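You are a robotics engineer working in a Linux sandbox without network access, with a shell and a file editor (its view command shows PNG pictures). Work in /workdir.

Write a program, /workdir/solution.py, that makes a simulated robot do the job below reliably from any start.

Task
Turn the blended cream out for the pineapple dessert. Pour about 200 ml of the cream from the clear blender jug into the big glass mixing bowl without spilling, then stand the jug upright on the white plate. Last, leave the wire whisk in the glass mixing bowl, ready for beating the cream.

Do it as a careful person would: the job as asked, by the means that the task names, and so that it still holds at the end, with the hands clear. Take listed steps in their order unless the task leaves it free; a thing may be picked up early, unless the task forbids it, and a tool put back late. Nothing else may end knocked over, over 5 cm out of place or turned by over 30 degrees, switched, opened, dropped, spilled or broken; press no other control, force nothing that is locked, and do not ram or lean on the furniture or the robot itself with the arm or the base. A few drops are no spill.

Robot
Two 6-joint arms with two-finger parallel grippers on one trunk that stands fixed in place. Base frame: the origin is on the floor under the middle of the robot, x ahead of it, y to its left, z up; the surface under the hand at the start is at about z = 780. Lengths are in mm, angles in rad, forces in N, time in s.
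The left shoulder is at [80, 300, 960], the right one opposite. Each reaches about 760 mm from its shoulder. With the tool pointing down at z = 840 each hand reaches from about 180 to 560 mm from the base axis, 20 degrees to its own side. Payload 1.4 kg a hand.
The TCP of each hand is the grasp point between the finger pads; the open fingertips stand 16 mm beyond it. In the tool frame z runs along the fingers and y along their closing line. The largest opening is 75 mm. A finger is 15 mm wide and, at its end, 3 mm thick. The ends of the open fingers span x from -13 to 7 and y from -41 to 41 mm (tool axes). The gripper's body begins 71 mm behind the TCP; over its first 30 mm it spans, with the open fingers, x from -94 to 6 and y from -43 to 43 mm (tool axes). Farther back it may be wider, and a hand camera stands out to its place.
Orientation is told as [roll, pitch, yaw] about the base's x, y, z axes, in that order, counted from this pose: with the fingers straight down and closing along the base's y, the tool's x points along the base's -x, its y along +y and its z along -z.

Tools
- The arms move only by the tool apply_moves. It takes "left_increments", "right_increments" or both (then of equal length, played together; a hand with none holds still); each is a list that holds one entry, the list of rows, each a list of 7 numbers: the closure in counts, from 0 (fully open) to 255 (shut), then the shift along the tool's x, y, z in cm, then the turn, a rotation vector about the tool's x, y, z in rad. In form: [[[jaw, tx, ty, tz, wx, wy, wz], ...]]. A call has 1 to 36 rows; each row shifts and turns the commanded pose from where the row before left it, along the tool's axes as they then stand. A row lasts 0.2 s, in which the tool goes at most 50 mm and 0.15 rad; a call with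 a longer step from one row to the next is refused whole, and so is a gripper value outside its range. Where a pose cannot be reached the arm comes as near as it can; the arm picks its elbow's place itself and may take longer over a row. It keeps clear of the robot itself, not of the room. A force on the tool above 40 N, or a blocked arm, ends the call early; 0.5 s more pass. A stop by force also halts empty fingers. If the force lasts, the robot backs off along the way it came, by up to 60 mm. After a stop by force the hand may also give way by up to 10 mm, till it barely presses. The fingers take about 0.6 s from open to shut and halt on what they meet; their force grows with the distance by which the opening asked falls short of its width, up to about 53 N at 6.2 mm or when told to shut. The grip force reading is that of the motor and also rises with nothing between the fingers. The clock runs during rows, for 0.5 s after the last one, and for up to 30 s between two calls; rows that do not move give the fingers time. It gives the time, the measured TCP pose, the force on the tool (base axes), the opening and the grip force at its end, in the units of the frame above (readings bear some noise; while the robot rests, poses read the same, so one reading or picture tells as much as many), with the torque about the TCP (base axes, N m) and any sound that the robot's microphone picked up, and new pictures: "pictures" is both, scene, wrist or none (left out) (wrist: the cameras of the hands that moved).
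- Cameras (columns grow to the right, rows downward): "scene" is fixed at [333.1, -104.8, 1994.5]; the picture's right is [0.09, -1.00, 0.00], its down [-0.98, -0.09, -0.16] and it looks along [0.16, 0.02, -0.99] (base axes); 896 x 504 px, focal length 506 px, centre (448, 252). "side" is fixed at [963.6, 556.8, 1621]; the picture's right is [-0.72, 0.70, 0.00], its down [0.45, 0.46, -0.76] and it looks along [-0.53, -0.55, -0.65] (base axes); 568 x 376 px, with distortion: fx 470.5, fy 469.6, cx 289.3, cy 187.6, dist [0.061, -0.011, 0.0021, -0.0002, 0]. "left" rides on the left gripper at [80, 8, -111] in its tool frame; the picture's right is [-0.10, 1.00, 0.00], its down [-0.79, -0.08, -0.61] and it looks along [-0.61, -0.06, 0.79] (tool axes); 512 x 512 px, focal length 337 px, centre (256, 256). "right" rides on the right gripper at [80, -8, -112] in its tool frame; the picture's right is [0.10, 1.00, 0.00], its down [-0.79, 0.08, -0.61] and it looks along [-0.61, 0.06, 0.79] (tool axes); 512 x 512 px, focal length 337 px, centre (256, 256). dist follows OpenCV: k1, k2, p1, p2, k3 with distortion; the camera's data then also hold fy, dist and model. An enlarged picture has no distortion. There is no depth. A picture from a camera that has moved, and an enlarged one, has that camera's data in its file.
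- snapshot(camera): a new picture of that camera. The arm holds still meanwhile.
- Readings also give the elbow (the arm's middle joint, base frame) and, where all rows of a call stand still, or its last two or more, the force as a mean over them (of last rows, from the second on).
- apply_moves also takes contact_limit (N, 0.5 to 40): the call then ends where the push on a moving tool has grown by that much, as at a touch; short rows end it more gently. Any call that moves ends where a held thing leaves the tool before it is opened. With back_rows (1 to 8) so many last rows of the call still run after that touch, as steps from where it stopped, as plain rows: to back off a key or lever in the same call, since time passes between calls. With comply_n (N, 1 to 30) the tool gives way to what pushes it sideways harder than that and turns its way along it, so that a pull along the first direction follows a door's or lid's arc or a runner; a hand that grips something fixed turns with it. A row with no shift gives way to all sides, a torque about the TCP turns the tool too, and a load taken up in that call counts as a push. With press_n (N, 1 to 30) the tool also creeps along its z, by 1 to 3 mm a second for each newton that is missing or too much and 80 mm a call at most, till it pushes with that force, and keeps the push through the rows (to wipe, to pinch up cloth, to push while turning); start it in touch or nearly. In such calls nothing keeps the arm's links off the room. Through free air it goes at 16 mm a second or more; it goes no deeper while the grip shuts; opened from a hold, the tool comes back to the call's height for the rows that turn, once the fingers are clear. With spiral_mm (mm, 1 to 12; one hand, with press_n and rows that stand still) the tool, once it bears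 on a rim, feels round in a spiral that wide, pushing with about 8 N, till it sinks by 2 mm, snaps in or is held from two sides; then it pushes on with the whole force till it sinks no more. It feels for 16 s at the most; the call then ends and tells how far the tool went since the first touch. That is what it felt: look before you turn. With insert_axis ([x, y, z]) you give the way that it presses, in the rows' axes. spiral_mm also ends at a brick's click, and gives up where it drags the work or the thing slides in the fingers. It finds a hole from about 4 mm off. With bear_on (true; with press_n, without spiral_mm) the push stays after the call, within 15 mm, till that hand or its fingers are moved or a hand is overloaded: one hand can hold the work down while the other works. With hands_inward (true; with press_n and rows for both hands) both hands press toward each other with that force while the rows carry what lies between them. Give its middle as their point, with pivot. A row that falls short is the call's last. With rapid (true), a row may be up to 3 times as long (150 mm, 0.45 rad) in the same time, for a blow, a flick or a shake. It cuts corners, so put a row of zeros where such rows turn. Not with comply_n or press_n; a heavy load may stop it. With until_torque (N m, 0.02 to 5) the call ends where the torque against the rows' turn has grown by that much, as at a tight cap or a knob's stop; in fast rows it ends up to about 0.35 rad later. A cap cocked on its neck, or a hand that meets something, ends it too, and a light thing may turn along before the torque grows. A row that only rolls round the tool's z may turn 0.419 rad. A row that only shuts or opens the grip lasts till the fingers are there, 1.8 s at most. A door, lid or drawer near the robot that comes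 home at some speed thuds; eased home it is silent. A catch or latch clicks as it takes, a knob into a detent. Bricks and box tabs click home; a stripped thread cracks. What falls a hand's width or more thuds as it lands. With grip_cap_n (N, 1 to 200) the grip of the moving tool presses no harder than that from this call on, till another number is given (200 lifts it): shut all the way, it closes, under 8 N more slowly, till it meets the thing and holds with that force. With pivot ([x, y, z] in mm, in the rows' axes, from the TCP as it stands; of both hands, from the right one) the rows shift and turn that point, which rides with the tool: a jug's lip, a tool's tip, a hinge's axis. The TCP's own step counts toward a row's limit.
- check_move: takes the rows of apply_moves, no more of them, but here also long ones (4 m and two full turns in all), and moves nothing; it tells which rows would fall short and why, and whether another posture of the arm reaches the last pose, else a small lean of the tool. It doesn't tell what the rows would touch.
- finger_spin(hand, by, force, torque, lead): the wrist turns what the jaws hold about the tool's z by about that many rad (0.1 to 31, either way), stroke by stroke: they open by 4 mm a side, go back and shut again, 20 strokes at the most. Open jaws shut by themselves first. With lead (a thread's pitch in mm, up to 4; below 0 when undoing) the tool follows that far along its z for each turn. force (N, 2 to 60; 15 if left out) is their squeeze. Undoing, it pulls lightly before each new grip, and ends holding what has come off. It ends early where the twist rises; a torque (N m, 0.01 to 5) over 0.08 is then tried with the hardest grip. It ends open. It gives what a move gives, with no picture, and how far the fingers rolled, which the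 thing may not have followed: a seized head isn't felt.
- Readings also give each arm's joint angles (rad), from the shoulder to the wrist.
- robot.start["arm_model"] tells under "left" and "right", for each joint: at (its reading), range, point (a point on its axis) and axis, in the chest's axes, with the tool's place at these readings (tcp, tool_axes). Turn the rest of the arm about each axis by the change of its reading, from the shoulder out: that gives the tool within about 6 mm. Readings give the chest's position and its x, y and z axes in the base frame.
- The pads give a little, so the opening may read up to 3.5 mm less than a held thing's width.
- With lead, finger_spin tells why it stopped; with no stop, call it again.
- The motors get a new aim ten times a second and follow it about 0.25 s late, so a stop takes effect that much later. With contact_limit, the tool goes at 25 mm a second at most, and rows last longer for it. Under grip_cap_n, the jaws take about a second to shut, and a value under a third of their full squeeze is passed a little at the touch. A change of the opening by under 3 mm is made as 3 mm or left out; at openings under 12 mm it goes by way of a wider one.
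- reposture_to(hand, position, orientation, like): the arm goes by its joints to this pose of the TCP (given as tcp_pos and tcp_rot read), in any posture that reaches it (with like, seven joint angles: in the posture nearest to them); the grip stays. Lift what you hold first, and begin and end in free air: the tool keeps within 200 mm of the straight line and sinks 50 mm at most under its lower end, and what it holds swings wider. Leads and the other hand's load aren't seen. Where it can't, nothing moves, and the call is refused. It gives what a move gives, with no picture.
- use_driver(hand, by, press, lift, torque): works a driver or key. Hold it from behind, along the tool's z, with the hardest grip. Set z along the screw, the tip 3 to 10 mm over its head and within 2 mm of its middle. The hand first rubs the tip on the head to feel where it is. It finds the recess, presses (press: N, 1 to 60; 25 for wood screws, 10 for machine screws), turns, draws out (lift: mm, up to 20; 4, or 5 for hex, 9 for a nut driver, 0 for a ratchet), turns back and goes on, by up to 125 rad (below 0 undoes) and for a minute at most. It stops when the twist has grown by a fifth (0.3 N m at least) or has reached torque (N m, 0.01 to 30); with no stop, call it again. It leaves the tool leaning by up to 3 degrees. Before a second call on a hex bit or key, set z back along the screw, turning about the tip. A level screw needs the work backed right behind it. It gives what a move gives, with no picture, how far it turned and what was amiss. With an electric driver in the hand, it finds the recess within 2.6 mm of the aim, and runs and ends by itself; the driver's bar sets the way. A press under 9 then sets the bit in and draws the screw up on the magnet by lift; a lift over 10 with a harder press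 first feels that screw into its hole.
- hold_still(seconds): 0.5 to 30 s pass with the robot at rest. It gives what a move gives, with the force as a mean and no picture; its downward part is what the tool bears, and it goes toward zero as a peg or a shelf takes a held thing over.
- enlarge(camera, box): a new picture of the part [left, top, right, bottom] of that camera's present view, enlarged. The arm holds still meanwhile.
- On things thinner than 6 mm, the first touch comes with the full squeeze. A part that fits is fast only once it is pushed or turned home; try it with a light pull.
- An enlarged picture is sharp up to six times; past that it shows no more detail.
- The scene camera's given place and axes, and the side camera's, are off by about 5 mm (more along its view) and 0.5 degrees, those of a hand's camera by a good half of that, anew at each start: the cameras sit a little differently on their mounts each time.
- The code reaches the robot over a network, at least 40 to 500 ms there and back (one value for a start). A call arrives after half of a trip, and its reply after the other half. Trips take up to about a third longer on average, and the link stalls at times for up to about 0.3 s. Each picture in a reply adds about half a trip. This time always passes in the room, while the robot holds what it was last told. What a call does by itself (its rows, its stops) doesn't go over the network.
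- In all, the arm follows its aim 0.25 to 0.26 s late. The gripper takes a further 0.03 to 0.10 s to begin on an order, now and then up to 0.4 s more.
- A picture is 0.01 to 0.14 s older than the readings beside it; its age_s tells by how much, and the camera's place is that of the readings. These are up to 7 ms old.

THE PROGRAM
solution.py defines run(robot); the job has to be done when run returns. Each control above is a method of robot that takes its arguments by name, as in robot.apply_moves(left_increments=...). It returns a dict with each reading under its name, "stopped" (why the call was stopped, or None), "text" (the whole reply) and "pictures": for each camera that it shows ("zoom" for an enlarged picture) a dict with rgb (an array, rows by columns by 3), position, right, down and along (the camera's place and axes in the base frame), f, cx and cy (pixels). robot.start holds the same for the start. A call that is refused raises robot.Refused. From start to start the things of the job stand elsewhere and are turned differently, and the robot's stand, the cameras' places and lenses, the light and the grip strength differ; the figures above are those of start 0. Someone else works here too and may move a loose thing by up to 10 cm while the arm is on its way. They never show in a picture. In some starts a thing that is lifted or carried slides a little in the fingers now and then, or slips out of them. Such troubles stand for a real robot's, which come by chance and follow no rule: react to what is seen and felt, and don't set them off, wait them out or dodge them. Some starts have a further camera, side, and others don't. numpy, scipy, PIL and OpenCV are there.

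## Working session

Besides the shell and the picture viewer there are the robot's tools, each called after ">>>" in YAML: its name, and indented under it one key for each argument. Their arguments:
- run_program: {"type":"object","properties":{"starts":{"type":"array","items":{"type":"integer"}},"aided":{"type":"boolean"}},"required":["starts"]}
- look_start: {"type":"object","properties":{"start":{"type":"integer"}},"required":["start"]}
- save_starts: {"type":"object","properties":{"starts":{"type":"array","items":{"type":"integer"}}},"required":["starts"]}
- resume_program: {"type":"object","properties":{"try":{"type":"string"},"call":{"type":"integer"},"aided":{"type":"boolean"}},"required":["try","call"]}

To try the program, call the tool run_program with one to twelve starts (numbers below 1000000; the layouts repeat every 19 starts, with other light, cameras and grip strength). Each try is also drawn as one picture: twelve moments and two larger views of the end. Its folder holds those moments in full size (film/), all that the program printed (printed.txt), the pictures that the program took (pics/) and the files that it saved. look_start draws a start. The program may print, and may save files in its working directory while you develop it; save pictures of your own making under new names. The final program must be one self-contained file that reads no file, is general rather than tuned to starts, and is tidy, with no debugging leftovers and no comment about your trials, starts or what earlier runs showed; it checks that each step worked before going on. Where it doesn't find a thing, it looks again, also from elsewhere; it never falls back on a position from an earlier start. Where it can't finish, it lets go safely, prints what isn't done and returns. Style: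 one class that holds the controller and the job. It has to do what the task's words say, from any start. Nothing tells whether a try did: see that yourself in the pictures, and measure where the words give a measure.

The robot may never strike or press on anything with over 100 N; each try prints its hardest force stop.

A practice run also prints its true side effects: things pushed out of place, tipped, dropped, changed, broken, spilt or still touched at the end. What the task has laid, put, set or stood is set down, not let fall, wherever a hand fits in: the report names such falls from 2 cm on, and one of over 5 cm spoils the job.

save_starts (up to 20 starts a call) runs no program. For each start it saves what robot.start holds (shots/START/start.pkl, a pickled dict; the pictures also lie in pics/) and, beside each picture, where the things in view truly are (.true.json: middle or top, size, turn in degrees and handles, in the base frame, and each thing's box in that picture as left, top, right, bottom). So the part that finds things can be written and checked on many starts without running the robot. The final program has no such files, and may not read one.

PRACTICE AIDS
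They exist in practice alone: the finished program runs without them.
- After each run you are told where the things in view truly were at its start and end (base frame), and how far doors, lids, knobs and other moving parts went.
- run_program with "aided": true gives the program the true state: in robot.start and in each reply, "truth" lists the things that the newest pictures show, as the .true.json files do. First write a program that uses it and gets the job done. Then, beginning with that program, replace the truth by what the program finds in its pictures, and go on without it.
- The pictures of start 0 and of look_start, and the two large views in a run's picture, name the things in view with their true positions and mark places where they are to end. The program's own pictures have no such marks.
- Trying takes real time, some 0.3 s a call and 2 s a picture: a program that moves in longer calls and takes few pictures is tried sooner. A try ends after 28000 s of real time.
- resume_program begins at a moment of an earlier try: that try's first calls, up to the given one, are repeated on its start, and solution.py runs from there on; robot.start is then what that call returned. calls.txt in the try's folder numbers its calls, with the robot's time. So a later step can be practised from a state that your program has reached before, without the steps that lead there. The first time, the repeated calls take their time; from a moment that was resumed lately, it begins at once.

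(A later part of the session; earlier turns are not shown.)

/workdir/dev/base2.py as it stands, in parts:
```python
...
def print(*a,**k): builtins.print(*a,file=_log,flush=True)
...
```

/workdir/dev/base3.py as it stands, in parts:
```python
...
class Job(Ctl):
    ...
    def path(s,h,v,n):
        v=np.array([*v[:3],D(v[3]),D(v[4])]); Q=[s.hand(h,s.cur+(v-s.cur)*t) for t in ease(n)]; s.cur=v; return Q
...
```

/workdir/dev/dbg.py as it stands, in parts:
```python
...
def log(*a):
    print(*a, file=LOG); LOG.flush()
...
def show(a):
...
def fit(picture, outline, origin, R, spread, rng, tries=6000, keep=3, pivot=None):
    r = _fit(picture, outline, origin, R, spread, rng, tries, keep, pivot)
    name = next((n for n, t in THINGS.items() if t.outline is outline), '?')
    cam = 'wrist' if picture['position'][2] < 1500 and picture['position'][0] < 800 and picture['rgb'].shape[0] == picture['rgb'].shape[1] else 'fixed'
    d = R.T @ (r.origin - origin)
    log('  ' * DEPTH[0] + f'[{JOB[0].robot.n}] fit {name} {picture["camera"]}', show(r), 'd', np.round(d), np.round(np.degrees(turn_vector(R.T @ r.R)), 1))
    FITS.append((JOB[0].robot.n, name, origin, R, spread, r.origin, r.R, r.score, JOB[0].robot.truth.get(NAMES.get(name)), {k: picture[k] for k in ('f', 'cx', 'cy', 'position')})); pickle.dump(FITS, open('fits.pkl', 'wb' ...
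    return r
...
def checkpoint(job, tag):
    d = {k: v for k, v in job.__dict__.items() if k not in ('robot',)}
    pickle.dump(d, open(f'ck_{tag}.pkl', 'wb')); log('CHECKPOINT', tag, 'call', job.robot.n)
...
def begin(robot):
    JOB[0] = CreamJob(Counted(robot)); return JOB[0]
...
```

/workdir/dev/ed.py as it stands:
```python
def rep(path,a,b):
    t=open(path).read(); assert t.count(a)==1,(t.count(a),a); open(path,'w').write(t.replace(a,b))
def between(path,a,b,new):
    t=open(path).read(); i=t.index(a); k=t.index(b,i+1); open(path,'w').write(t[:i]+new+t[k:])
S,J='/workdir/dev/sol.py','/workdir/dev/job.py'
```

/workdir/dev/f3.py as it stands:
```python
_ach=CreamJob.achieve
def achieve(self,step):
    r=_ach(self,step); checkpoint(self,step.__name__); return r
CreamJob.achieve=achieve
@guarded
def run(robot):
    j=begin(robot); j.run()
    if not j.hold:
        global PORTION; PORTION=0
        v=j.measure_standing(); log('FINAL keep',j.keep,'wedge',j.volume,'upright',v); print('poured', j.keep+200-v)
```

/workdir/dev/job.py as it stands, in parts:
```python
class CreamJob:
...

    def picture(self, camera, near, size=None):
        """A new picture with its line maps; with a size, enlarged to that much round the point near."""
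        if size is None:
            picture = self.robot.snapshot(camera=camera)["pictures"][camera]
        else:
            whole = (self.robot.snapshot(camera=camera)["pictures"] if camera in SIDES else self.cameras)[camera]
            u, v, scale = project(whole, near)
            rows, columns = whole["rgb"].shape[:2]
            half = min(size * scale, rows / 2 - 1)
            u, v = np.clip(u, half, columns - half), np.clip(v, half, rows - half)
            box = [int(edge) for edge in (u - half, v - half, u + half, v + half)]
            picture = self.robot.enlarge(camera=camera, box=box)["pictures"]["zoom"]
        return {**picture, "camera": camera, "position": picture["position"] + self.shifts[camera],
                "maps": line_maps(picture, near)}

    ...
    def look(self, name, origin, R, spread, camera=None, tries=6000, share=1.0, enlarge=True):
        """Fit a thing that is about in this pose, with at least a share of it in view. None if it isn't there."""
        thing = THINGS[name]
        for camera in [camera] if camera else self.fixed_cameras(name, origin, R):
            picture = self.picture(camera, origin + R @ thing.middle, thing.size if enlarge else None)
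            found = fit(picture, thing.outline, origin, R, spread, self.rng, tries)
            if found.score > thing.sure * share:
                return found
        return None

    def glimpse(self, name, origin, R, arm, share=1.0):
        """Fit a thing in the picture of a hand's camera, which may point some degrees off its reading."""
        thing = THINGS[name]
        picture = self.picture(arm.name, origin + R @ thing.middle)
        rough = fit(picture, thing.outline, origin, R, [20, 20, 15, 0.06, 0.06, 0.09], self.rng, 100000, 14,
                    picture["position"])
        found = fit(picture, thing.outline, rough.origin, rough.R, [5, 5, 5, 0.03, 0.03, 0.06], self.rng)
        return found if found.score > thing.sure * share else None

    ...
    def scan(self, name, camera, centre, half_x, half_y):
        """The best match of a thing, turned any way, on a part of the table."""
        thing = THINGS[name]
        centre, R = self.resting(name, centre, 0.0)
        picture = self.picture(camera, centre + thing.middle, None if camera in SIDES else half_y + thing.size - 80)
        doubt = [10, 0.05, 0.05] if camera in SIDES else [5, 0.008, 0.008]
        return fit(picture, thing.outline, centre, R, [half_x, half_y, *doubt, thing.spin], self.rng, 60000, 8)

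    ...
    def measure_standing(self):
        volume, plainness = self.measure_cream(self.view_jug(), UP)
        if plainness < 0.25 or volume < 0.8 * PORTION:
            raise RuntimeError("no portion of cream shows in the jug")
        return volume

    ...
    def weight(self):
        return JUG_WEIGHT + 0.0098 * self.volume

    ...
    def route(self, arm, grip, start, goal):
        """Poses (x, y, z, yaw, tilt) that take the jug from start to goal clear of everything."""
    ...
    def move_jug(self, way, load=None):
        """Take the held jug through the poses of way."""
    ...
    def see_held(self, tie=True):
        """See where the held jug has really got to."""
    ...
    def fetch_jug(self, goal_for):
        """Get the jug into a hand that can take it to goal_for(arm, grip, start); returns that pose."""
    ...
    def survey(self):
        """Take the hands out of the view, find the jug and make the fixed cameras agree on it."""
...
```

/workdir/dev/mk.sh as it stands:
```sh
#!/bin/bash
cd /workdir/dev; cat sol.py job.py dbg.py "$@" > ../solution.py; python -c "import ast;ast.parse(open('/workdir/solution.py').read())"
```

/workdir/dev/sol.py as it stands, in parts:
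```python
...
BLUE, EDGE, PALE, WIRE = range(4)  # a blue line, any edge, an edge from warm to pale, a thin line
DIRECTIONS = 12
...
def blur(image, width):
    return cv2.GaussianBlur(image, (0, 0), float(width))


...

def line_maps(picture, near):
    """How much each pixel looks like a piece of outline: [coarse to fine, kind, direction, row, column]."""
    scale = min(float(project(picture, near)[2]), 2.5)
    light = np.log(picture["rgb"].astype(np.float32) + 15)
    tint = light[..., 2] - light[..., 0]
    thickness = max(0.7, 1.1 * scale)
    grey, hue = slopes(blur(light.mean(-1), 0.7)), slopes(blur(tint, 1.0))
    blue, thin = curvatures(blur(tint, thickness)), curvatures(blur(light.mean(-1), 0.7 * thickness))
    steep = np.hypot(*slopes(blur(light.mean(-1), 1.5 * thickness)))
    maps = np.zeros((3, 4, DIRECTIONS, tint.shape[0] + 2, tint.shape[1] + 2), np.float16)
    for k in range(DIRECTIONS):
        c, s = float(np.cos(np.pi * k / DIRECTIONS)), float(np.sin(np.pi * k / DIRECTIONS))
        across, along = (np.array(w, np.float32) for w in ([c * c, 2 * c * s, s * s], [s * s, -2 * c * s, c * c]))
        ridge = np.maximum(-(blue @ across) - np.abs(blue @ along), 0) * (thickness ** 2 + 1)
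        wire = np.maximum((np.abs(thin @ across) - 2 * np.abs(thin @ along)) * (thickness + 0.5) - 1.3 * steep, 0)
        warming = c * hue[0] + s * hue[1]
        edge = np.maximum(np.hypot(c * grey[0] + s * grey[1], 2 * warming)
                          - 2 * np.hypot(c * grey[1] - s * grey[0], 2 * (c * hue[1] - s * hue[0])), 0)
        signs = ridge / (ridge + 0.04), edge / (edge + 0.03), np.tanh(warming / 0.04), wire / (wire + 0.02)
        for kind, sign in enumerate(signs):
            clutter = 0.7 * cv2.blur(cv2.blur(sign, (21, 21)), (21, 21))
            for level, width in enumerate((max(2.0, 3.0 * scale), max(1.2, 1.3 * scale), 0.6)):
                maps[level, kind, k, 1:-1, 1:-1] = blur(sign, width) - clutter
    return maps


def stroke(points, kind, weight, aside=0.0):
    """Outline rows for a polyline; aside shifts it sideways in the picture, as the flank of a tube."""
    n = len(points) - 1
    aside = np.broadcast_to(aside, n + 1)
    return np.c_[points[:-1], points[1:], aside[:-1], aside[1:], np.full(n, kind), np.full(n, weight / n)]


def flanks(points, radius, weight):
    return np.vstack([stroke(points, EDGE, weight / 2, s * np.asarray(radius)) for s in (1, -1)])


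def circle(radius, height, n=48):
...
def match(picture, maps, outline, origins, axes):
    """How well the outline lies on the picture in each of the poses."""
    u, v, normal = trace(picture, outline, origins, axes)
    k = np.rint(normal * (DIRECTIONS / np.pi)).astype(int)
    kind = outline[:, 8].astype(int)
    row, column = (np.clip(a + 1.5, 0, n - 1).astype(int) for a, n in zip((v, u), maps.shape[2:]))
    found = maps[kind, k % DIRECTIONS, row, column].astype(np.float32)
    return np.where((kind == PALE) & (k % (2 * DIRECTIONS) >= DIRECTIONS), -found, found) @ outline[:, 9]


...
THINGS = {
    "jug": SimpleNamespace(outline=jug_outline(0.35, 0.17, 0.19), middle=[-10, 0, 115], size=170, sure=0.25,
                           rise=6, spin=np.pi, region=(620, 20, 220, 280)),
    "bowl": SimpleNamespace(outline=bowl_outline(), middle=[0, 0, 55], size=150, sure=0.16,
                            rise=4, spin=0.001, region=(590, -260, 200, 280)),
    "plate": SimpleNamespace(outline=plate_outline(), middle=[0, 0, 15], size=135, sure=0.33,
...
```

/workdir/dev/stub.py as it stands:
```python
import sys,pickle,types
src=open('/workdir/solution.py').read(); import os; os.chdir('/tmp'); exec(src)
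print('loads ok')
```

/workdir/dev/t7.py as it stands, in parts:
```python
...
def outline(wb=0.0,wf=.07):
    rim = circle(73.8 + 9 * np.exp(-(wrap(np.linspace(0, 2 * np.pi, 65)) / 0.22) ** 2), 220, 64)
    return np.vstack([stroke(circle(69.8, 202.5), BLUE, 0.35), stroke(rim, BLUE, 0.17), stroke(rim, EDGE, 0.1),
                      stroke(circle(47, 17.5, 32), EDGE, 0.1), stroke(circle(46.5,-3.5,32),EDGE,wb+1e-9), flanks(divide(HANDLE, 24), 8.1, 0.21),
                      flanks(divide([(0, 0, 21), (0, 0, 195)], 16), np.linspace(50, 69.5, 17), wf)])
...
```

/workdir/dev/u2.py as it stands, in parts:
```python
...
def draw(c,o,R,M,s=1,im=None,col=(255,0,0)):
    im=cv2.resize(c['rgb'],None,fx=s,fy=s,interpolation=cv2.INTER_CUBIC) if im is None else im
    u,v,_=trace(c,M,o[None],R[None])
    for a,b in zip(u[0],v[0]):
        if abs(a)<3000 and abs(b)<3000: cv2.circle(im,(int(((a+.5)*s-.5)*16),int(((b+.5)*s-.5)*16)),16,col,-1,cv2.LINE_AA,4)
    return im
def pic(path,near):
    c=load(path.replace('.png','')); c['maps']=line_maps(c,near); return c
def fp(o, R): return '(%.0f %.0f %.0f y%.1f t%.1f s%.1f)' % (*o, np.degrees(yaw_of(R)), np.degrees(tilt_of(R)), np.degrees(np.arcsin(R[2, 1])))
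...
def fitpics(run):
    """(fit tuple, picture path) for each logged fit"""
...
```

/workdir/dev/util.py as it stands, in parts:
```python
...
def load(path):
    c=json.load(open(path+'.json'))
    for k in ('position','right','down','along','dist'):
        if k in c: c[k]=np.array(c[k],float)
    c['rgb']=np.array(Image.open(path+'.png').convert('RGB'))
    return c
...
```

```bash
cd /workdir/dev; cat > t34.py <<'E'
exec(open('u2.py').read())
import resource
keep=[]; t=time.process_time()
for f,p in fitpics('036_start1002')[:12]:
    T=THINGS[f[1]]; c=load(p[:-4]); t=time.process_time()
    try: c['maps']=line_maps(c,f[2]+f[3]@T.middle,T.outline)
    except TypeError: c['maps']=line_maps(c,f[2]+f[3]@T.middle)
    t1=time.process_time(); r=fit(c,T.outline,f[5],f[6],[4,4,4,.008,.008,.02],np.random.default_rng(0)); keep=keep[-4:]+[c]
    if f[0]%2: print(f[0],c['rgb'].shape,fp(r.origin,r.R),'%.4f'%r.score,'cpu %.1f %.1f'%(t1-t,time.process_time()-t1))
print('peak MB',resource.getrusage(0).ru_maxrss//1024)
E
python t34.py; python - <<'E'
from ed import *
rep(S,'''def line_maps(picture, near):
    """How much each pixel looks like a piece of outline: [coarse to fine, kind, direction, row, column]."""''','''def line_maps(picture, near, outline):
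    """How much each pixel looks like a piece of the outline, in percent.

    The indices are coarse to fine, kind of line, its direction, row and column."""''')
rep(S,"tint.shape[1] + 2), np.float16)","tint.shape[1] + 2), np.int8)")
between(S,"        ridge = np.maximum(-(blue","def stroke(",'''        warming = c * hue[0] + s * hue[1]
        for kind in np.unique(outline[:, 8]).astype(int):
            if kind == BLUE:
                ridge = np.maximum(-(blue @ across) - np.abs(blue @ along), 0) * (thickness ** 2 + 1)
                sign = ridge / (ridge + 0.04)
            elif kind == EDGE:
                edge = np.maximum(np.hypot(c * grey[0] + s * grey[1], 2 * warming)
                                  - 2 * np.hypot(c * grey[1] - s * grey[0], 2 * (c * hue[1] - s * hue[0])), 0)
                sign = edge / (edge + 0.03)
            elif kind == PALE:
                sign = np.tanh(warming / 0.04)
            else:
                wire = np.maximum((np.abs(thin @ across) - 2 * np.abs(thin @ along)) * (thickness + 0.5)
                                  - 1.3 * steep, 0)
                sign = wire / (wire + 0.02)
            clutter = 0.7 * cv2.blur(cv2.blur(sign, (21, 21)), (21, 21))
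            for level, width in enumerate((max(2.0, 3.0 * scale), max(1.2, 1.3 * scale), 0.6)):
                maps[level, kind, k, 1:-1, 1:-1] = np.rint(100 * (blur(sign, width) - clutter)).clip(-127, 127)
    return maps


''')
rep(S,"found = maps[kind, k % DIRECTIONS, row, column].astype(np.float32)","found = maps[kind, k % DIRECTIONS, row, column]")
rep(S,"-found, found) @ outline[:, 9]","-found, found) @ outline[:, 9] / 100")
between(J,"    def picture(self","            picture = self.robot.snapshot(camera=camera)[\"pictures\"][camera]",'''    def picture(self, camera, thing, origin, R, size=None):
        """A new picture with its line maps for a thing in about this pose; with a size, enlarged to that much."""
        near = origin + R @ thing.middle
        if size is None:
''')
rep(J,'"maps": line_maps(picture, near)}','"maps": line_maps(picture, near, thing.outline)}')
rep(J,"self.picture(camera, origin + R @ thing.middle, thing.size if enlarge else None)","self.picture(camera, thing, origin, R, thing.size if enlarge else None)")
rep(J,"self.picture(arm.name, origin + R @ thing.middle)","self.picture(arm.name, thing, origin, R)")
rep(J,"self.picture(camera, centre + thing.middle, None if","self.picture(camera, thing, centre, R, None if")
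rep('u2.py',"def pic(path,near):\n    c=load(path.replace('.png','')); c['maps']=line_maps(c,near); return c","def pic(path,near,outline=None):\n    c=load(path.replace('.png','')); c['maps']=line_maps(c,near,np.arange(4.)[:,None]*np.ones(10) if outline is None else outline); return c")
E
grep -n "self.picture(" job.py; python t34.py
```

```text
5 (504, 896, 3) (742 50 783 y94.1 t0.4 s0.2) 0.3812 cpu 0.7 0.6
7 (377, 568, 3) (743 50 776 y95.4 t0.5 s0.2) 0.4564 cpu 0.3 0.5
17 (512, 512, 3) (751 69 790 y99.3 t0.3 s-1.0) 0.2656 cpu 0.3 0.6
19 (512, 512, 3) (754 73 789 y97.6 t-0.1 s-1.4) 0.4427 cpu 0.5 0.6
23 (512, 512, 3) (685 -202 774 y-0.3 t-0.9 s-0.2) 0.3566 cpu 0.3 0.5
29 (512, 512, 3) (493 -28 798 y104.4 t-6.3 s2.8) 0.4328 cpu 0.3 0.4
35 (512, 512, 3) (752 56 788 y95.6 t0.9 s-1.1) 0.3378 cpu 0.6 0.5
peak MB 636
157:            picture = self.picture(camera, thing, origin, R, thing.size if enlarge else None)
166:        picture = self.picture(arm.name, thing, origin, R)
195:        picture = self.picture(camera, thing, centre, R, None if camera in SIDES else half_y + thing.size - 80)
5 (504, 896, 3) (742 50 783 y94.1 t0.4 s0.2) 0.3821 cpu 0.3 0.6
7 (377, 568, 3) (743 50 776 y95.4 t0.4 s0.2) 0.4572 cpu 0.1 0.6
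17 (512, 512, 3) (751 69 790 y99.3 t0.3 s-1.0) 0.2650 cpu 0.1 0.5
19 (512, 512, 3) (754 73 789 y97.6 t-0.1 s-1.4) 0.4415 cpu 0.2 0.5
23 (512, 512, 3) (685 -202 774 y-0.2 t-0.9 s-0.2) 0.3585 cpu 0.1 0.4
29 (512, 512, 3) (493 -28 798 y104.5 t-6.4 s2.7) 0.4333 cpu 0.2 0.3
35 (512, 512, 3) (752 56 788 y95.7 t0.9 s-1.2) 0.3385 cpu 0.2 0.5
peak MB 272
```

```bash
cd /workdir/dev; cat >> f3.py <<'E'
    import resource; log('PEAK MB',resource.getrusage(0).ru_maxrss//1024)
E
./mk.sh f3.py; python stub.py | tail -1; cp sol.py sol_037.py; cp job.py job_037.py; rm -rf ../runs/0[012]*/pics
```

```text
loads ok
```

>>> run_program:
  starts: [52,1015,46,58,1001,1004,1005,1014]
  aided: true

```text
start 52: the program ran to its end; ended at 528 s after 227 calls; force stops 0; side effects: none; picture: runs/037_start52/film.png
truly, at the start (base frame, mm): blender jug middle [751.0, 30.0, 891.0], turned 95.0 degrees; glass mixing bowl middle [670.0, -220.0, 830.0], turned -90.0 degrees; side plate middle [556.0, 293.0, 790.0], turned -174.0 degrees; whisk middle [488.0, -55.0, 807.0], turned 99.0 degrees
truly, at the end (base frame, mm): blender jug middle [560.0, 268.0, 897.0], turned 103.0 degrees; glass mixing bowl middle [670.0, -220.0, 830.0], turned -90.0 degrees; side plate middle [556.0, 293.0, 790.0], turned -174.0 degrees; whisk middle [644.0, -176.0, 869.0], turned -57.0 degrees
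truly, parts that move: blender speed dial turns from 0 (shut) to 135 (open) degrees: 0 at the start, 0 to 0 on the way, 0 at the end; pulse button slides from 0 (shut) to 3 (open) mm: -0 at the start, -0 to -0 on the way, -0 at the end; jug safety pin slides from 0 (shut) to 5 (open) mm: -0 at the start, -0 to -0 on the way, -0 at the end
The cream is poured, the jug stands on the plate and the whisk lies in the bowl.
poured 206.0

start 1015: the program ran to its end; ended at 349 s after 179 calls; force stops 0; side effects: none; picture: runs/037_start1015/film.png
truly, at the start (base frame, mm): blender jug middle [671.0, 76.0, 891.0], turned -19.0 degrees; glass mixing bowl middle [620.0, -170.0, 830.0], turned -90.0 degrees; side plate middle [502.0, 357.0, 790.0], turned 161.0 degrees; whisk middle [447.0, 8.0, 807.0], turned 83.0 degrees; teaspoon middle [792.0, 274.0, 834.0], turned -75.0 degrees; small black cup middle [798.0, 245.0, 808.0], turned -90.0 degrees; drinking glass middle [808.0, -140.0, 826.0], turned -90.0 degrees
truly, at the end (base frame, mm): blender jug middle [507.0, 379.0, 897.0], turned -103.0 degrees; glass mixing bowl middle [620.0, -170.0, 830.0], turned -90.0 degrees; side plate middle [502.0, 357.0, 790.0], turned 161.0 degrees; whisk middle [586.0, -134.0, 870.0], turned -49.0 degrees
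truly, parts that move: blender speed dial turns from 0 (shut) to 135 (open) degrees: 0 at the start, 0 to 0 on the way, 0 at the end; pulse button slides from 0 (shut) to 3 (open) mm: -0 at the start, -0 to -0 on the way, -0 at the end; jug safety pin slides from 0 (shut) to 5 (open) mm: -0 at the start, -0 to -0 on the way, -0 at the end
The cream is poured, the jug stands on the plate and the whisk lies in the bowl.
poured 199.0

start 46: the program ran to its end; ended at 486 s after 220 calls; force stops 0; side effects: jug tipped; whisk on the floor; spilled 278 ml or g; jug was dropped, not set down; something was spilt; picture: runs/037_start46/film.png
truly, at the start (base frame, mm): blender jug middle [671.0, 76.0, 891.0], turned -19.0 degrees; glass mixing bowl middle [620.0, -170.0, 830.0], turned -90.0 degrees; side plate middle [502.0, 357.0, 790.0], turned 161.0 degrees; whisk middle [447.0, 8.0, 807.0], turned 83.0 degrees; teaspoon middle [792.0, 274.0, 834.0], turned -75.0 degrees; small black cup middle [798.0, 245.0, 808.0], turned -90.0 degrees; drinking glass middle [808.0, -140.0, 826.0], turned -90.0 degrees; filler cap middle [765.0, 550.0, 801.0], turned -70.0 degrees
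truly, at the end (base frame, mm): blender jug middle [453.0, 92.0, 829.0], turned -66.0 degrees; glass mixing bowl middle [620.0, -170.0, 830.0], turned -90.0 degrees; side plate middle [502.0, 357.0, 790.0], turned 161.0 degrees; whisk middle [442.0, -55.0, 19.0], turned -30.0 degrees
truly, parts that move: blender speed dial turns from 0 (shut) to 135 (open) degrees: 0 at the start, 0 to 0 on the way, 0 at the end; pulse button slides from 0 (shut) to 3 (open) mm: -0 at the start, -0 to -0 on the way, -0 at the end; jug safety pin slides from 0 (shut) to 5 (open) mm: -0 at the start, -0 to -0 on the way, -0 at the end
Stopped because the jug is nowhere to be seen. Not done: pouring the cream, standing the jug on the plate, leaving the whisk in the bowl, checking that the jug still stands on the plate.
EXC

start 58: the program ran to its end; ended at 348 s after 159 calls; force stops 0; side effects: none; picture: runs/037_start58/film.png
truly, at the start (base frame, mm): blender jug middle [624.0, -42.0, 891.0], turned -5.0 degrees; glass mixing bowl middle [563.0, -398.0, 830.0], turned -176.0 degrees; side plate middle [494.0, 236.0, 790.0], turned -89.0 degrees; whisk middle [446.0, -65.0, 807.0], turned 89.0 degrees; filler cap middle [765.0, 450.0, 801.0], turned -70.0 degrees; blender lid middle [765.0, 450.0, 792.0], turned -70.0 degrees; drinking glass middle [808.0, -240.0, 826.0], turned -90.0 degrees; teaspoon middle [792.0, 174.0, 834.0], turned -75.0 degrees; small black cup middle [798.0, 145.0, 808.0], turned -90.0 degrees
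truly, at the end (base frame, mm): blender jug middle [486.0, 250.0, 897.0], turned -51.0 degrees; glass mixing bowl middle [563.0, -398.0, 830.0], turned -176.0 degrees; side plate middle [494.0, 236.0, 790.0], turned -89.0 degrees; whisk middle [548.0, -449.0, 867.0], turned 65.0 degrees
truly, parts that move: blender speed dial turns from 0 (shut) to 135 (open) degrees: 0 at the start, 0 to 0 on the way, 0 at the end; pulse button slides from 0 (shut) to 3 (open) mm: -0 at the start, -0 to -0 on the way, -0 at the end; jug safety pin slides from 0 (shut) to 5 (open) mm: -0 at the start, -0 to -0 on the way, -0 at the end
The cream is poured, the jug stands on the plate and the whisk lies in the bowl.
poured 202.0

start 1001: the program ran to its end; ended at 353 s after 163 calls; force stops 0; side effects: none; picture: runs/037_start1001/film.png
truly, at the start (base frame, mm): blender jug middle [654.0, 23.0, 891.0], turned 95.0 degrees; glass mixing bowl middle [585.0, -241.0, 830.0], turned -87.0 degrees; side plate middle [442.0, 204.0, 790.0], turned 179.0 degrees; whisk middle [401.0, -120.0, 807.0], turned -92.0 degrees; small black cup middle [748.0, 195.0, 808.0], turned -90.0 degrees; drinking glass middle [758.0, -190.0, 826.0], turned -90.0 degrees
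truly, at the end (base frame, mm): blender jug middle [465.0, 195.0, 897.0], turned 171.0 degrees; glass mixing bowl middle [585.0, -241.0, 830.0], turned -87.0 degrees; side plate middle [442.0, 204.0, 790.0], turned 179.0 degrees; whisk middle [596.0, -296.0, 863.0], turned 96.0 degrees
truly, parts that move: blender speed dial turns from 0 (shut) to 135 (open) degrees: 0 at the start, 0 to 0 on the way, 0 at the end; jug safety pin slides from 0 (shut) to 5 (open) mm: -0 at the start, -0 to -0 on the way, -0 at the end
The cream is poured, the jug stands on the plate and the whisk lies in the bowl.
poured 218.0

start 1004: the program ran to its end; ended at 462 s after 197 calls; force stops 0; side effects: none; picture: runs/037_start1004/film.png
truly, at the start (base frame, mm): blender jug middle [650.0, 50.0, 891.0], turned -90.0 degrees; glass mixing bowl middle [613.0, -195.0, 830.0], turned -6.0 degrees; side plate middle [571.0, 275.0, 790.0], turned -180.0 degrees; whisk middle [438.0, -22.0, 807.0], turned -89.0 degrees; teaspoon middle [792.0, 224.0, 834.0], turned -75.0 degrees; small black cup middle [798.0, 195.0, 808.0], turned -90.0 degrees; filler cap middle [765.0, 500.0, 801.0], turned -70.0 degrees; drinking glass middle [808.0, -190.0, 826.0], turned -90.0 degrees; blender lid middle [765.0, 500.0, 792.0], turned -70.0 degrees
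truly, at the end (base frame, mm): blender jug middle [583.0, 294.0, 897.0], turned -120.0 degrees; glass mixing bowl middle [613.0, -195.0, 830.0], turned -6.0 degrees; side plate middle [571.0, 275.0, 790.0], turned -180.0 degrees; whisk middle [609.0, -146.0, 870.0], turned -79.0 degrees
truly, parts that move: blender speed dial turns from 0 (shut) to 135 (open) degrees: 0 at the start, 0 to 0 on the way, 0 at the end; pulse button slides from 0 (shut) to 3 (open) mm: -0 at the start, -0 to -0 on the way, -0 at the end
The cream is poured, the jug stands on the plate and the whisk lies in the bowl.
poured 199.0

start 1005: the program ran to its end; ended at 489 s after 219 calls; force stops 0; side effects: none; picture: runs/037_start1005/film.png
truly, at the start (base frame, mm): blender jug middle [659.0, 84.0, 891.0], turned -88.0 degrees; glass mixing bowl middle [592.0, -338.0, 830.0], turned -141.0 degrees; side plate middle [482.0, 307.0, 790.0], turned -3.0 degrees; whisk middle [429.0, 12.0, 807.0], turned 93.0 degrees; teaspoon middle [792.0, 224.0, 834.0], turned -75.0 degrees; small black cup middle [798.0, 195.0, 808.0], turned -90.0 degrees; filler cap middle [765.0, 500.0, 801.0], turned -70.0 degrees; blender lid middle [765.0, 500.0, 792.0], turned -70.0 degrees; drinking glass middle [808.0, -190.0, 826.0], turned -90.0 degrees
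truly, at the end (base frame, mm): blender jug middle [499.0, 328.0, 897.0], turned -120.0 degrees; glass mixing bowl middle [592.0, -338.0, 830.0], turned -141.0 degrees; side plate middle [482.0, 307.0, 790.0], turned -3.0 degrees; whisk middle [572.0, -386.0, 867.0], turned 63.0 degrees
truly, parts that move: blender speed dial turns from 0 (shut) to 135 (open) degrees: 0 at the start, 0 to 0 on the way, 0 at the end; pulse button slides from 0 (shut) to 3 (open) mm: -0 at the start, -0 to -0 on the way, -0 at the end; jug safety pin slides from 0 (shut) to 5 (open) mm: -0 at the start, -0 to -0 on the way, -0 at the end
The cream is poured, the jug stands on the plate and the whisk lies in the bowl.
poured 197.0

start 1014: the program ran to its end; ended at 425 s after 202 calls; force stops 0; side effects: none; picture: runs/037_start1014/film.png
truly, at the start (base frame, mm): blender jug middle [649.0, 1.0, 891.0], turned -175.0 degrees; glass mixing bowl middle [629.0, -253.0, 830.0], turned 1.0 degrees; side plate middle [629.0, 239.0, 790.0], turned -169.0 degrees; whisk middle [445.0, -45.0, 807.0], turned 83.0 degrees; teaspoon middle [792.0, 224.0, 834.0], turned -75.0 degrees; small black cup middle [798.0, 195.0, 808.0], turned -90.0 degrees; filler cap middle [765.0, 500.0, 801.0], turned -70.0 degrees; blender lid middle [765.0, 500.0, 792.0], turned -70.0 degrees; drinking glass middle [808.0, -190.0, 826.0], turned -90.0 degrees
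truly, at the end (base frame, mm): blender jug middle [637.0, 214.0, 897.0], turned 126.0 degrees; glass mixing bowl middle [629.0, -253.0, 830.0], turned 1.0 degrees; side plate middle [629.0, 239.0, 790.0], turned -169.0 degrees; whisk middle [608.0, -209.0, 870.0], turned -68.0 degrees
truly, parts that move: blender speed dial turns from 0 (shut) to 135 (open) degrees: 0 at the start, 0 to 0 on the way, 0 at the end; pulse button slides from 0 (shut) to 3 (open) mm: -0 at the start, -0 to -0 on the way, -0 at the end; jug safety pin slides from 0 (shut) to 5 (open) mm: -0 at the start, -0 to -0 on the way, -0 at the end
The cream is poured, the jug stands on the plate and the whisk lies in the bowl.
poured 206.0
```

```bash
cd /workdir/runs; grep -h PEAK 037*/log.txt | tr '\n' ' '; sed -n '/take_jug/,$p' 037_start46/log.txt | grep -v "scan\|search" | head -64 | cut -c1-150
```

```text
PEAK MB 288 PEAK MB 260 PEAK MB 267 PEAK MB 263 PEAK MB 265 PEAK MB 260 PEAK MB 260     [31|60s] take_jug right STEEP_GRIPS0
      [31|60s] reach_for right STEEP_GRIPS0
        [33] fit jug side (690 72 781 y-18.5 t0.3 s0.4) 0.460 d [-0.  0.  1.] [0.4 0.3 0. ]
        [35] fit near jug right (704 81 804 y-22.7 t-4.6 s1.9) 0.300 d [11. 14. 24.] [ 1.7 -4.7 -4.3]
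        [35] fit near jug right (704 81 803 y-24.0 t-4.6 s2.2) 0.305 d [-0. -1. -1.] [ 0.2 -0.  -1.4]
        [36] right at [569.  79. 984.] err [ 0. -3.  7.] [-0.  -0.2  0.3] lag 7 gap 40.0 F [-8.2, -4.6, 1.0]
        [37] fit near jug right (697 82 805 y-23.3 t-3.7 s2.4) 0.243 d [-7. -2.  3.] [0.2 0.9 0.7]
        [38] right at [570.  96. 962.] err [-2. -1. -1.] [-0.  -0.  -0.2] lag 6 gap 40.0 F [-5.5, -3.9, 1.5]
        [39] right at [586. 142. 959.] err [-3.  7. 16.] [ 1.4 -2.2  1.2] lag 21 gap 39.8 F [-9.9, -5.6, 2.4]
        reach_for -> True
      [40] right at [588. 142. 959.] err [-1.  7. 16.] [ 1.2 -3.1  1.1] lag 21 gap 16.6 F [-6.7, -3.3, 1.5]
      [41] fit jug scene (695 77 778 y-21.5 t0.5 s-0.0) 0.326 d [ 4.  6. -2.] [-0.   0.5 -3. ]
    fetch_jug -> [399 -39 899 y-30.0 t57.3]
  [41|82s] carry [399 -39 899 y-30.0 t57.3]
  !! call 42 stopped: stopped in row 14 (right hand): the held thing left the tool; the commanded pose is now the measured one
  ~~ call 42 heard: thud
    [42] right at [ 568.  115. 1152.] err [ 0. -0.  0.] [ 0.  0. -0.] lag 133 gap 0.0 F [0.2, 0.8, 0.6]
    [42|87s] let_go right STEEP_GRIPS0
  !! RAISED the jug has slipped out of the fingers
[49|102s] pour_cream
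  [49|102s] fetch_jug pouring_goal
    [50] fit jug side (688 71 780 y-17.9 t-0.2 s0.1) 0.018 d [-1. -2. -0.] [ 0.1 -0.2  0.6]
    [51] fit jug scene (692 70 781 y-14.7 t0.1 s0.3) 0.068 d [ 3. -2.  1.] [0.3 0.1 3.8]
      [52] fit jug side (802 -24 780 y-93.9 t-0.5 s-0.0) 0.079 d [113. -96.  -0.] [ -0.4  -0.4 -93.9]
    [53] fit jug side (798 -24 779 y-95.2 t-0.2 s-0.4) 0.074 d [ 1. -4. -1.] [-0.4 -0.2 -1.3]
    [54] fit jug scene (789 -38 780 y-86.3 t0.3 s-0.1) 0.042 d [ 15. -12.  -0.] [-0.1  0.3  7.6]
        [55] fit jug scene (417 123 778 y-21.4 t-0.7 s0.1) 0.119 d [-203.  103.   -2.] [ -0.   -0.7 -21.4]
        [57] fit jug right (722 -160 774 y170.7 t-7.1 s0.4) 0.176 d [ 102. -180.   -6.] [ 10.7  -0.3 170.4]
        [59] fit jug side (484 211 782 y-143.4 t0.1 s0.3) 0.118 d [-136.  191.    2.] [   0.2   -0.3 -143.4]
        [61] fit jug right (840 -88 764 y51.3 t-0.8 s3.6) 0.130 d [ 220. -108.  -16.] [ 3.7  0.8 51.3]
        [64] fit jug right (703 -162 772 y164.4 t-1.6 s0.6) 0.147 d [  83. -182.   -8.] [  2.3   0.5 164.3]
        [67] fit jug left (739 -72 755 y-165.0 t-2.8 s4.8) 0.165 d [119. -92. -25.] [  -3.1   -7.4 -164.9]
  !! RAISED the jug is nowhere to be seen
[68|144s] pour_cream
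  [68|144s] fetch_jug pouring_goal
    [69] fit jug side (686 70 779 y-19.0 t0.1 s-0.1) 0.018 d [-3. -3. -1.] [-0.1  0.1 -0.4]
    [70] fit jug scene (691 70 781 y-14.9 t0.1 s0.3) 0.070 d [ 1. -1.  1.] [0.3 0.2 3.6]
      [71] fit jug side (790 12 779 y-100.8 t-0.0 s-0.1) 0.085 d [101. -60.  -1.] [  -0.1    0.1 -100.8]
    [72] fit jug side (792 11 779 y-100.6 t-0.1 s0.1) 0.076 d [-0.  1. -1.] [ 0.1 -0.1  0.3]
    [73] fit jug scene (747 65 775 y-100.1 t-0.4 s0.0) 0.051 d [-45. -53.  -5.] [ 0.  -0.4  0.7]
        [74] fit jug scene (417 123 777 y-21.5 t-0.7 s0.2) 0.119 d [-203.  103.   -3.] [  0.1  -0.8 -21.5]
        [76] fit jug right (718 -159 774 y167.1 t0.8 s-1.0) 0.159 d [  98. -179.   -6.] [ -1.3  -1.4 167.1]
        [78] fit jug side (453 221 784 y-155.7 t-0.3 s0.6) 0.127 d [-167.  201.    4.] [  -0.2   -0.9 -155.7]
        [80] fit jug right (832 -85 766 y-68.3 t4.6 s-1.1) 0.136 d [ 212. -105.  -14.] [  1.7   4.7 -68.3]
        [83] fit jug right (705 -162 771 y163.9 t-1.6 s1.0) 0.148 d [  85. -182.   -9.] [  2.5   1.  163.8]
        [86] fit jug left (748 -67 749 y-166.1 t-2.3 s0.2) 0.168 d [128. -87. -31.] [  -3.3   -0.7 -166.1]
  !! RAISED the jug is nowhere to be seen
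[87|186s] pour_cream
  [87|186s] fetch_jug pouring_goal
    [88] fit jug side (680 60 782 y-17.3 t0.1 s-0.0) 0.020 d [ -5. -14.   2.] [-0.   0.1  1.2]
    [89] fit jug scene (692 67 781 y-15.2 t0.2 s0.1) 0.069 d [ 4. -4.  1.] [0.1 0.2 3.3]
      [90] fit jug side (790 12 779 y-100.8 t0.0 s-0.1) 0.082 d [101. -60.  -1.] [  -0.1    0.2 -100.8]
    [91] fit jug side (792 12 779 y-100.5 t0.1 s0.2) 0.076 d [-1.  1. -1.] [0.2 0.1 0.3]
    [92] fit jug scene (745 68 776 y-99.8 t-0.3 s0.1) 0.047 d [-47. -55.  -4.] [ 0.1 -0.3  1. ]
        [93] fit jug scene (414 128 780 y-21.5 t-0.6 s0.2) 0.117 d [-206.  108.   -0.] [  0.   -0.6 -21.5]
        [95] fit jug right (725 -161 774 y170.8 t-6.8 s0.4) 0.177 d [ 105. -181.   -6.] [ 10.2  -0.2 170.4]
        [97] fit jug side (591 244 780 y-101.6 t-0.2 s-0.5) 0.127 d [-29. 224.  -0.] [  -0.5    0.3 -101.6]
        [99] fit jug right (826 -96 772 y-130.0 t-4.7 s-5.8) 0.138 d [ 206. -116.   -8.] [  -8.4    4.1 -129.5]
        [102] fit jug right (702 -162 773 y164.4 t-1.4 s0.6) 0.148 d [  82. -182.   -7.] [  2.1   0.6 164.3]
        [105] fit jug left (726 -36 774 y-172.6 t-1.0 s-4.5) 0.180 d [106. -56.  -6.] [  -1.9    6.7 -172.4]
  !! RAISED the jug is nowhere to be seen
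[106|230s] pour_cream
  [106|230s] fetch_jug pouring_goal
    [107] fit jug side (687 68 780 y-19.2 t-0.1 s-0.0) 0.017 d [-1. -4.  0.] [-0.  -0.1 -0.7]
```

View /workdir/runs/037_start46/film.png

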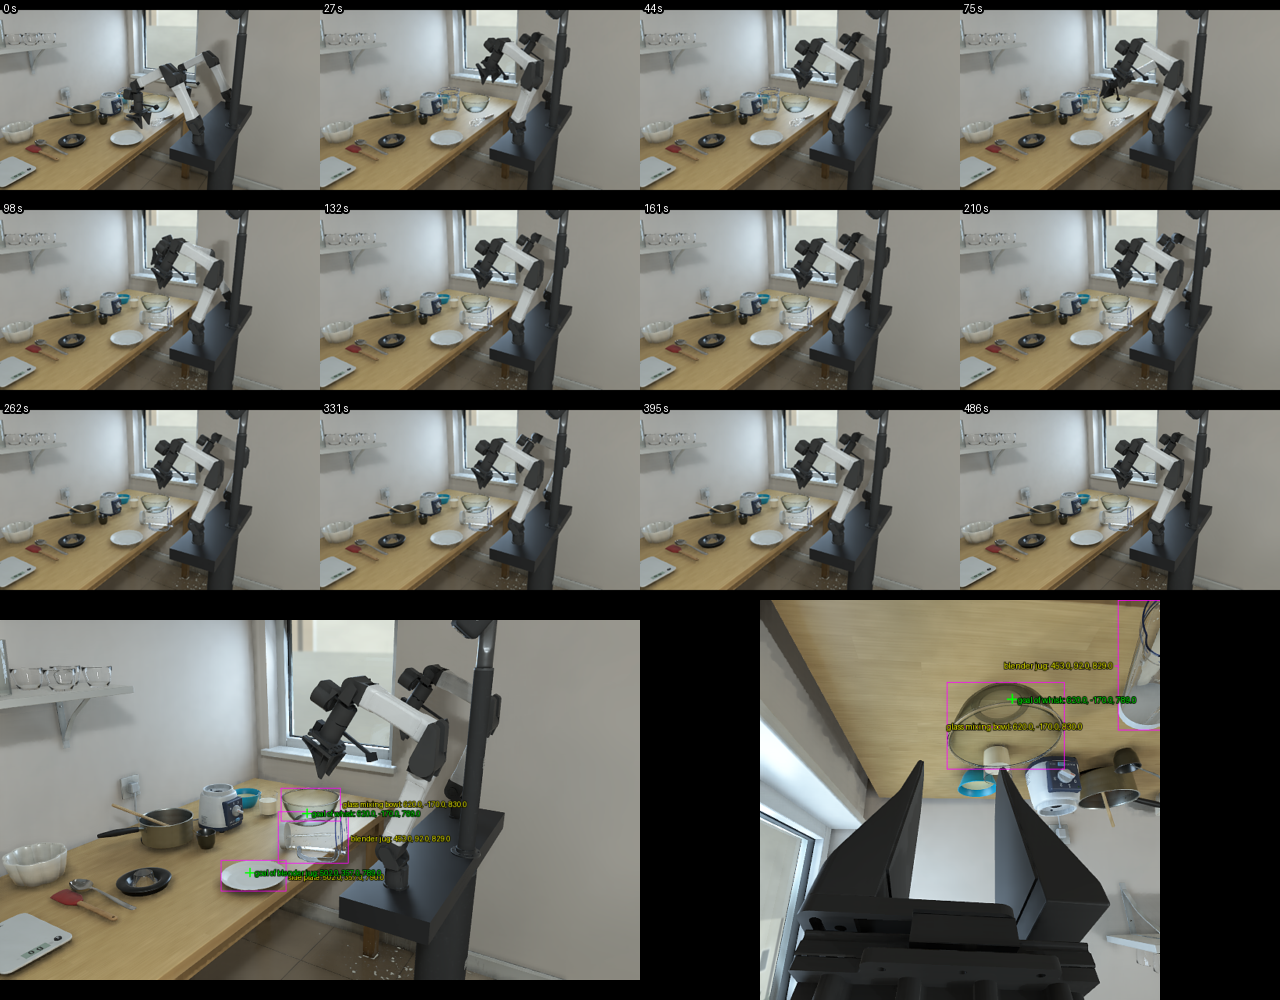

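```bash
cd /workdir/dev; sed -n '/take_jug/,$p' ../runs/037_start1015/log.txt | grep -v "scan\|search" | head -17 | cut -c1-150; grep -h -A12 "take_jug.*STEEP" ../runs/037_start58/log.txt | tail -9 | cut -c1-150; python - <<'E'
exec(open('u2.py').read())
ims=[]
for f,p in fitpics('037_start46'):
    if f[0] in (37,41):
        c=load(p[:-4]); print(p)
        if f[0]==37: ims.append(cv2.resize(draw(c,f[5],f[6],THINGS[f[1]].outline,1),(700,700)))
        else: ims.append(cv2.resize(c['rgb'][:,196:700],(700,700),interpolation=cv2.INTER_CUBIC))
cv2.imwrite('/tmp/a.png',np.hstack(ims)[...,::-1])
E
```

```text
    [31|59s] take_jug right STEEP_GRIPS0
      [31|59s] reach_for right STEEP_GRIPS0
        [33] fit jug side (694 65 780 y-18.8 t-0.1 s-0.8) 0.418 d [ 0. -0.  0.] [-0.8 -0.1  0.1]
        [35] fit near jug right (707 83 805 y-21.4 t-4.9 s1.6) 0.336 d [ 6. 21. 25.] [ 1.5 -4.9 -2.6]
        [35] fit near jug right (707 83 805 y-21.4 t-4.9 s1.6) 0.344 d [-0. -0.  0.] [ 0.   0.  -0.1]
        [36] right at [570.  78. 984.] err [-1. -2.  6.] [ 0.2 -0.1 -0. ] lag 6 gap 40.0 F [-0.7, -1.2, 0.6]
        [37] fit near jug right (702 84 807 y-21.3 t-4.5 s2.1) 0.272 d [-5. -1.  3.] [0.5 0.4 0. ]
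        [38] right at [573.  95. 962.] err [-2. -2. -0.] [-0.4  0.2  0.1] lag 6 gap 40.0 F [-5.9, -3.8, 0.0]
        [39] right at [588. 143. 962.] err [-3.  8. 19.] [ 1.8 -2.7  1.7] lag 24 gap 40.0 F [-12.9, -8.6, 2.4]
        reach_for -> True
      [40] right at [587. 142. 960.] err [-3.  8. 17.] [ 1.6 -2.5  1.9] lag 23 gap 16.3 F [-7.3, -3.9, 2.4]
      [41] fit jug scene (697 70 779 y-22.9 t-0.1 s-0.0) 0.335 d [ 2.  5. -1.] [-0.  -0.1 -4. ]
    fetch_jug -> [402 -43 899 y-30.0 t57.3]
  [41|82s] carry [402 -43 899 y-30.0 t57.3]
    [42] right at [ 454.  -44. 1108.] err [5. 1. 2.] [-0.4 -2.9 -0.7] lag 52 gap 16.3 F [2.5, 2.2, -10.3]
  [43] fit jug scene (403 3 919 y-44.4 t60.3 s-2.8) 0.265 d [-29.  40.  -8.] [10.9  3.3 -9.8]
  [44] fit bowl side (622 -171 785 y1.3 t-0.5 s-0.0) 0.300 d [-0. -1.  5.] [ 0.  -0.5  1.3]
        [35] fit near jug right (639 -40 786 y-6.3 t0.8 s2.7) 0.301 d [-4.  6.  6.] [ 2.7  0.8 -1.2]
        [35] fit near jug right (640 -40 786 y-6.5 t0.7 s2.7) 0.307 d [0. 1. 0.] [ 0.  -0.1 -0.2]
        [36] right at [526. -84. 969.] err [ 1. -1. -2.] [-0.2  0.3 -0. ] lag 2 gap 40.0 F [4.7, -1.3, 0.7]
        [37] fit near jug right (639 -40 784 y-6.7 t0.8 s2.0) 0.293 d [-1. -1. -2.] [-0.8  0.1 -0.3]
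        [38] right at [525. -62. 957.] err [-1. -1.  6.] [ 0.5 -0.5  0.2] lag 5 gap 40.0 F [-4.1, -1.0, 0.7]
        [39] right at [530. -24. 930.] err [-2. -3. -1.] [-0.3  0.7 -0.3] lag 5 gap 40.0 F [-4.6, -3.1, 0.8]
        reach_for -> True
      [40] right at [536. -23. 934.] err [ 5. -2.  3.] [-0.1 -2.  -1. ] lag 8 gap 16.0 F [-1.6, -1.3, 1.3]
      [41] fit jug scene (639 -48 780 y-8.4 t1.2 s-0.4) 0.487 d [-3. -1.  0.] [-0.4  1.2 -3.3]
/workdir/runs/037_start46/pics/048_right.png
```

View /tmp/a.png

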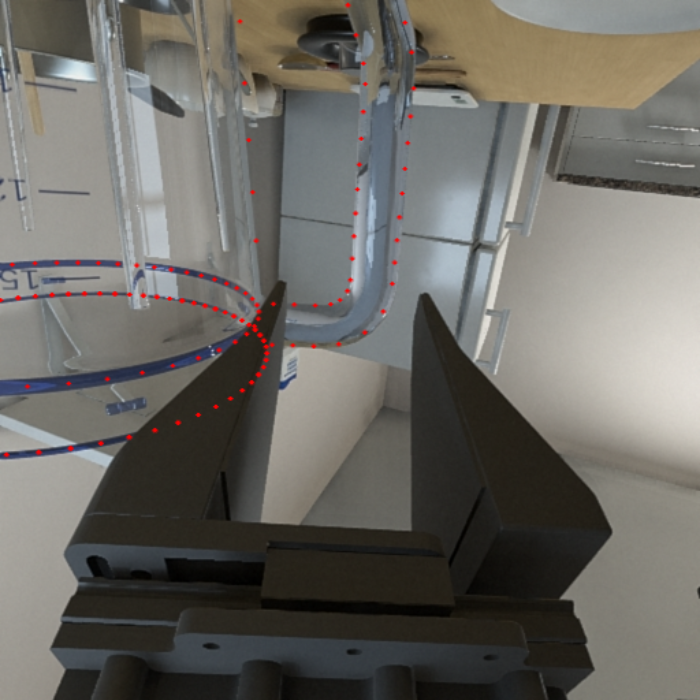

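```bash
cd /workdir/dev; cat > e19.py <<'E'
def shots(j,tag):
    h=j.hold; ims=[]
    for cam in ('scene','side'):
        p=j.picture(cam,THINGS['jug'],h.origin,h.R,190)['rgb']; m=(p.shape[1]-p.shape[0])//2; ims.append(cv2.resize(p[:,m:m+p.shape[0]],(512,512)))
    ims.append(j.robot.snapshot(camera=h.arm.name)['pictures'][h.arm.name]['rgb']); cv2.imwrite(f'x_{tag}.png',np.hstack(ims)[...,::-1])
@guarded
def run(robot):
    j=begin(robot); j.survey(); j.volume=j.measure_standing(); goal=j.fetch_jug(j.pouring_goal); h=j.hold
    log('q',h.arm.aim.round(3)*100,j.reading[h.arm.name+'_joint angles'],j.reading['text'][:600])
    checkpoint(j,'gripped'); shots(j,'0')
    way=j.route(h.arm,h.grip,h.pose,goal); way=np.vstack([[h.pose]*3,way]); sh=np.r_[.3,.6,.85,np.ones(len(way)-3)]
    a=0
    for b in (6,9,12,14,17,22,len(way)):
        j.move_jug(way[a:b],sh[a:b]*j.weight()); a=b; log('row',b,show(way[b-1]),j.reading[h.arm.name+'_grasp_force']); j.see_held(False)
        if b in(9,14): shots(j,str(b))
E
./mk.sh e19.py; python stub.py | tail -1
```

```text
loads ok
```

>>> run_program:
  starts: [46]
  aided: true

```text
start 46: the program ran to its end; ended at 86 s after 45 calls; force stops 0; side effects: jug is still touched; picture: runs/038_start46/film.png
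truly, at the start (base frame, mm): blender jug middle [671.0, 76.0, 891.0], turned -19.0 degrees; glass mixing bowl middle [620.0, -170.0, 830.0], turned -90.0 degrees; side plate middle [502.0, 357.0, 790.0], turned 161.0 degrees; whisk middle [447.0, 8.0, 807.0], turned 83.0 degrees; teaspoon middle [792.0, 274.0, 834.0], turned -75.0 degrees; small black cup middle [798.0, 245.0, 808.0], turned -90.0 degrees; drinking glass middle [808.0, -140.0, 826.0], turned -90.0 degrees; filler cap middle [765.0, 550.0, 801.0], turned -70.0 degrees
truly, at the end (base frame, mm): blender jug middle [672.0, 96.0, 893.0], turned -30.0 degrees; glass mixing bowl middle [620.0, -170.0, 830.0], turned -90.0 degrees; side plate middle [502.0, 357.0, 790.0], turned 161.0 degrees; whisk middle [447.0, 8.0, 807.0], turned 83.0 degrees; blender speed dial middle [807.0, 59.0, 857.0], turned to 0.0 degrees (shut 0.0, open 135.0); pulse button middle [813.0, 54.0, 818.0], slid to -0.0 (shut 0.0, open 3.0); teaspoon middle [792.0, 274.0, 834.0], turned -75.0 degrees; small black cup middle [798.0, 245.0, 808.0], turned -90.0 degrees; blender base middle [895.0, 59.0, 857.0], turned -90.0 degrees; jug safety pin middle [933.0, 59.0, 919.0], slid to -0.0 (shut 0.0, open 5.0); drinking glass middle [808.0, -140.0, 826.0], turned -90.0 degrees; pineapple piece middle [910.0, 293.0, 815.0], turned 48.0 degrees; pineapple piece middle [899.0, 313.0, 814.0], turned 79.0 degrees; pineapple piece middle [908.0, 301.0, 806.0], turned 66.0 degrees; pineapple piece middle [932.0, 265.0, 799.0], turned 39.0 degrees; pineapple piece middle [926.0, 292.0, 806.0], turned -31.0 degrees
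truly, parts that move: blender speed dial turns from 0 (shut) to 135 (open) degrees: 0 at the start, 0 to 0 on the way, 0 at the end; pulse button slides from 0 (shut) to 3 (open) mm: -0 at the start, -0 to -0 on the way, -0 at the end; jug safety pin slides from 0 (shut) to 5 (open) mm: -0 at the start, -0 to -0 on the way, -0 at the end
EXC
```

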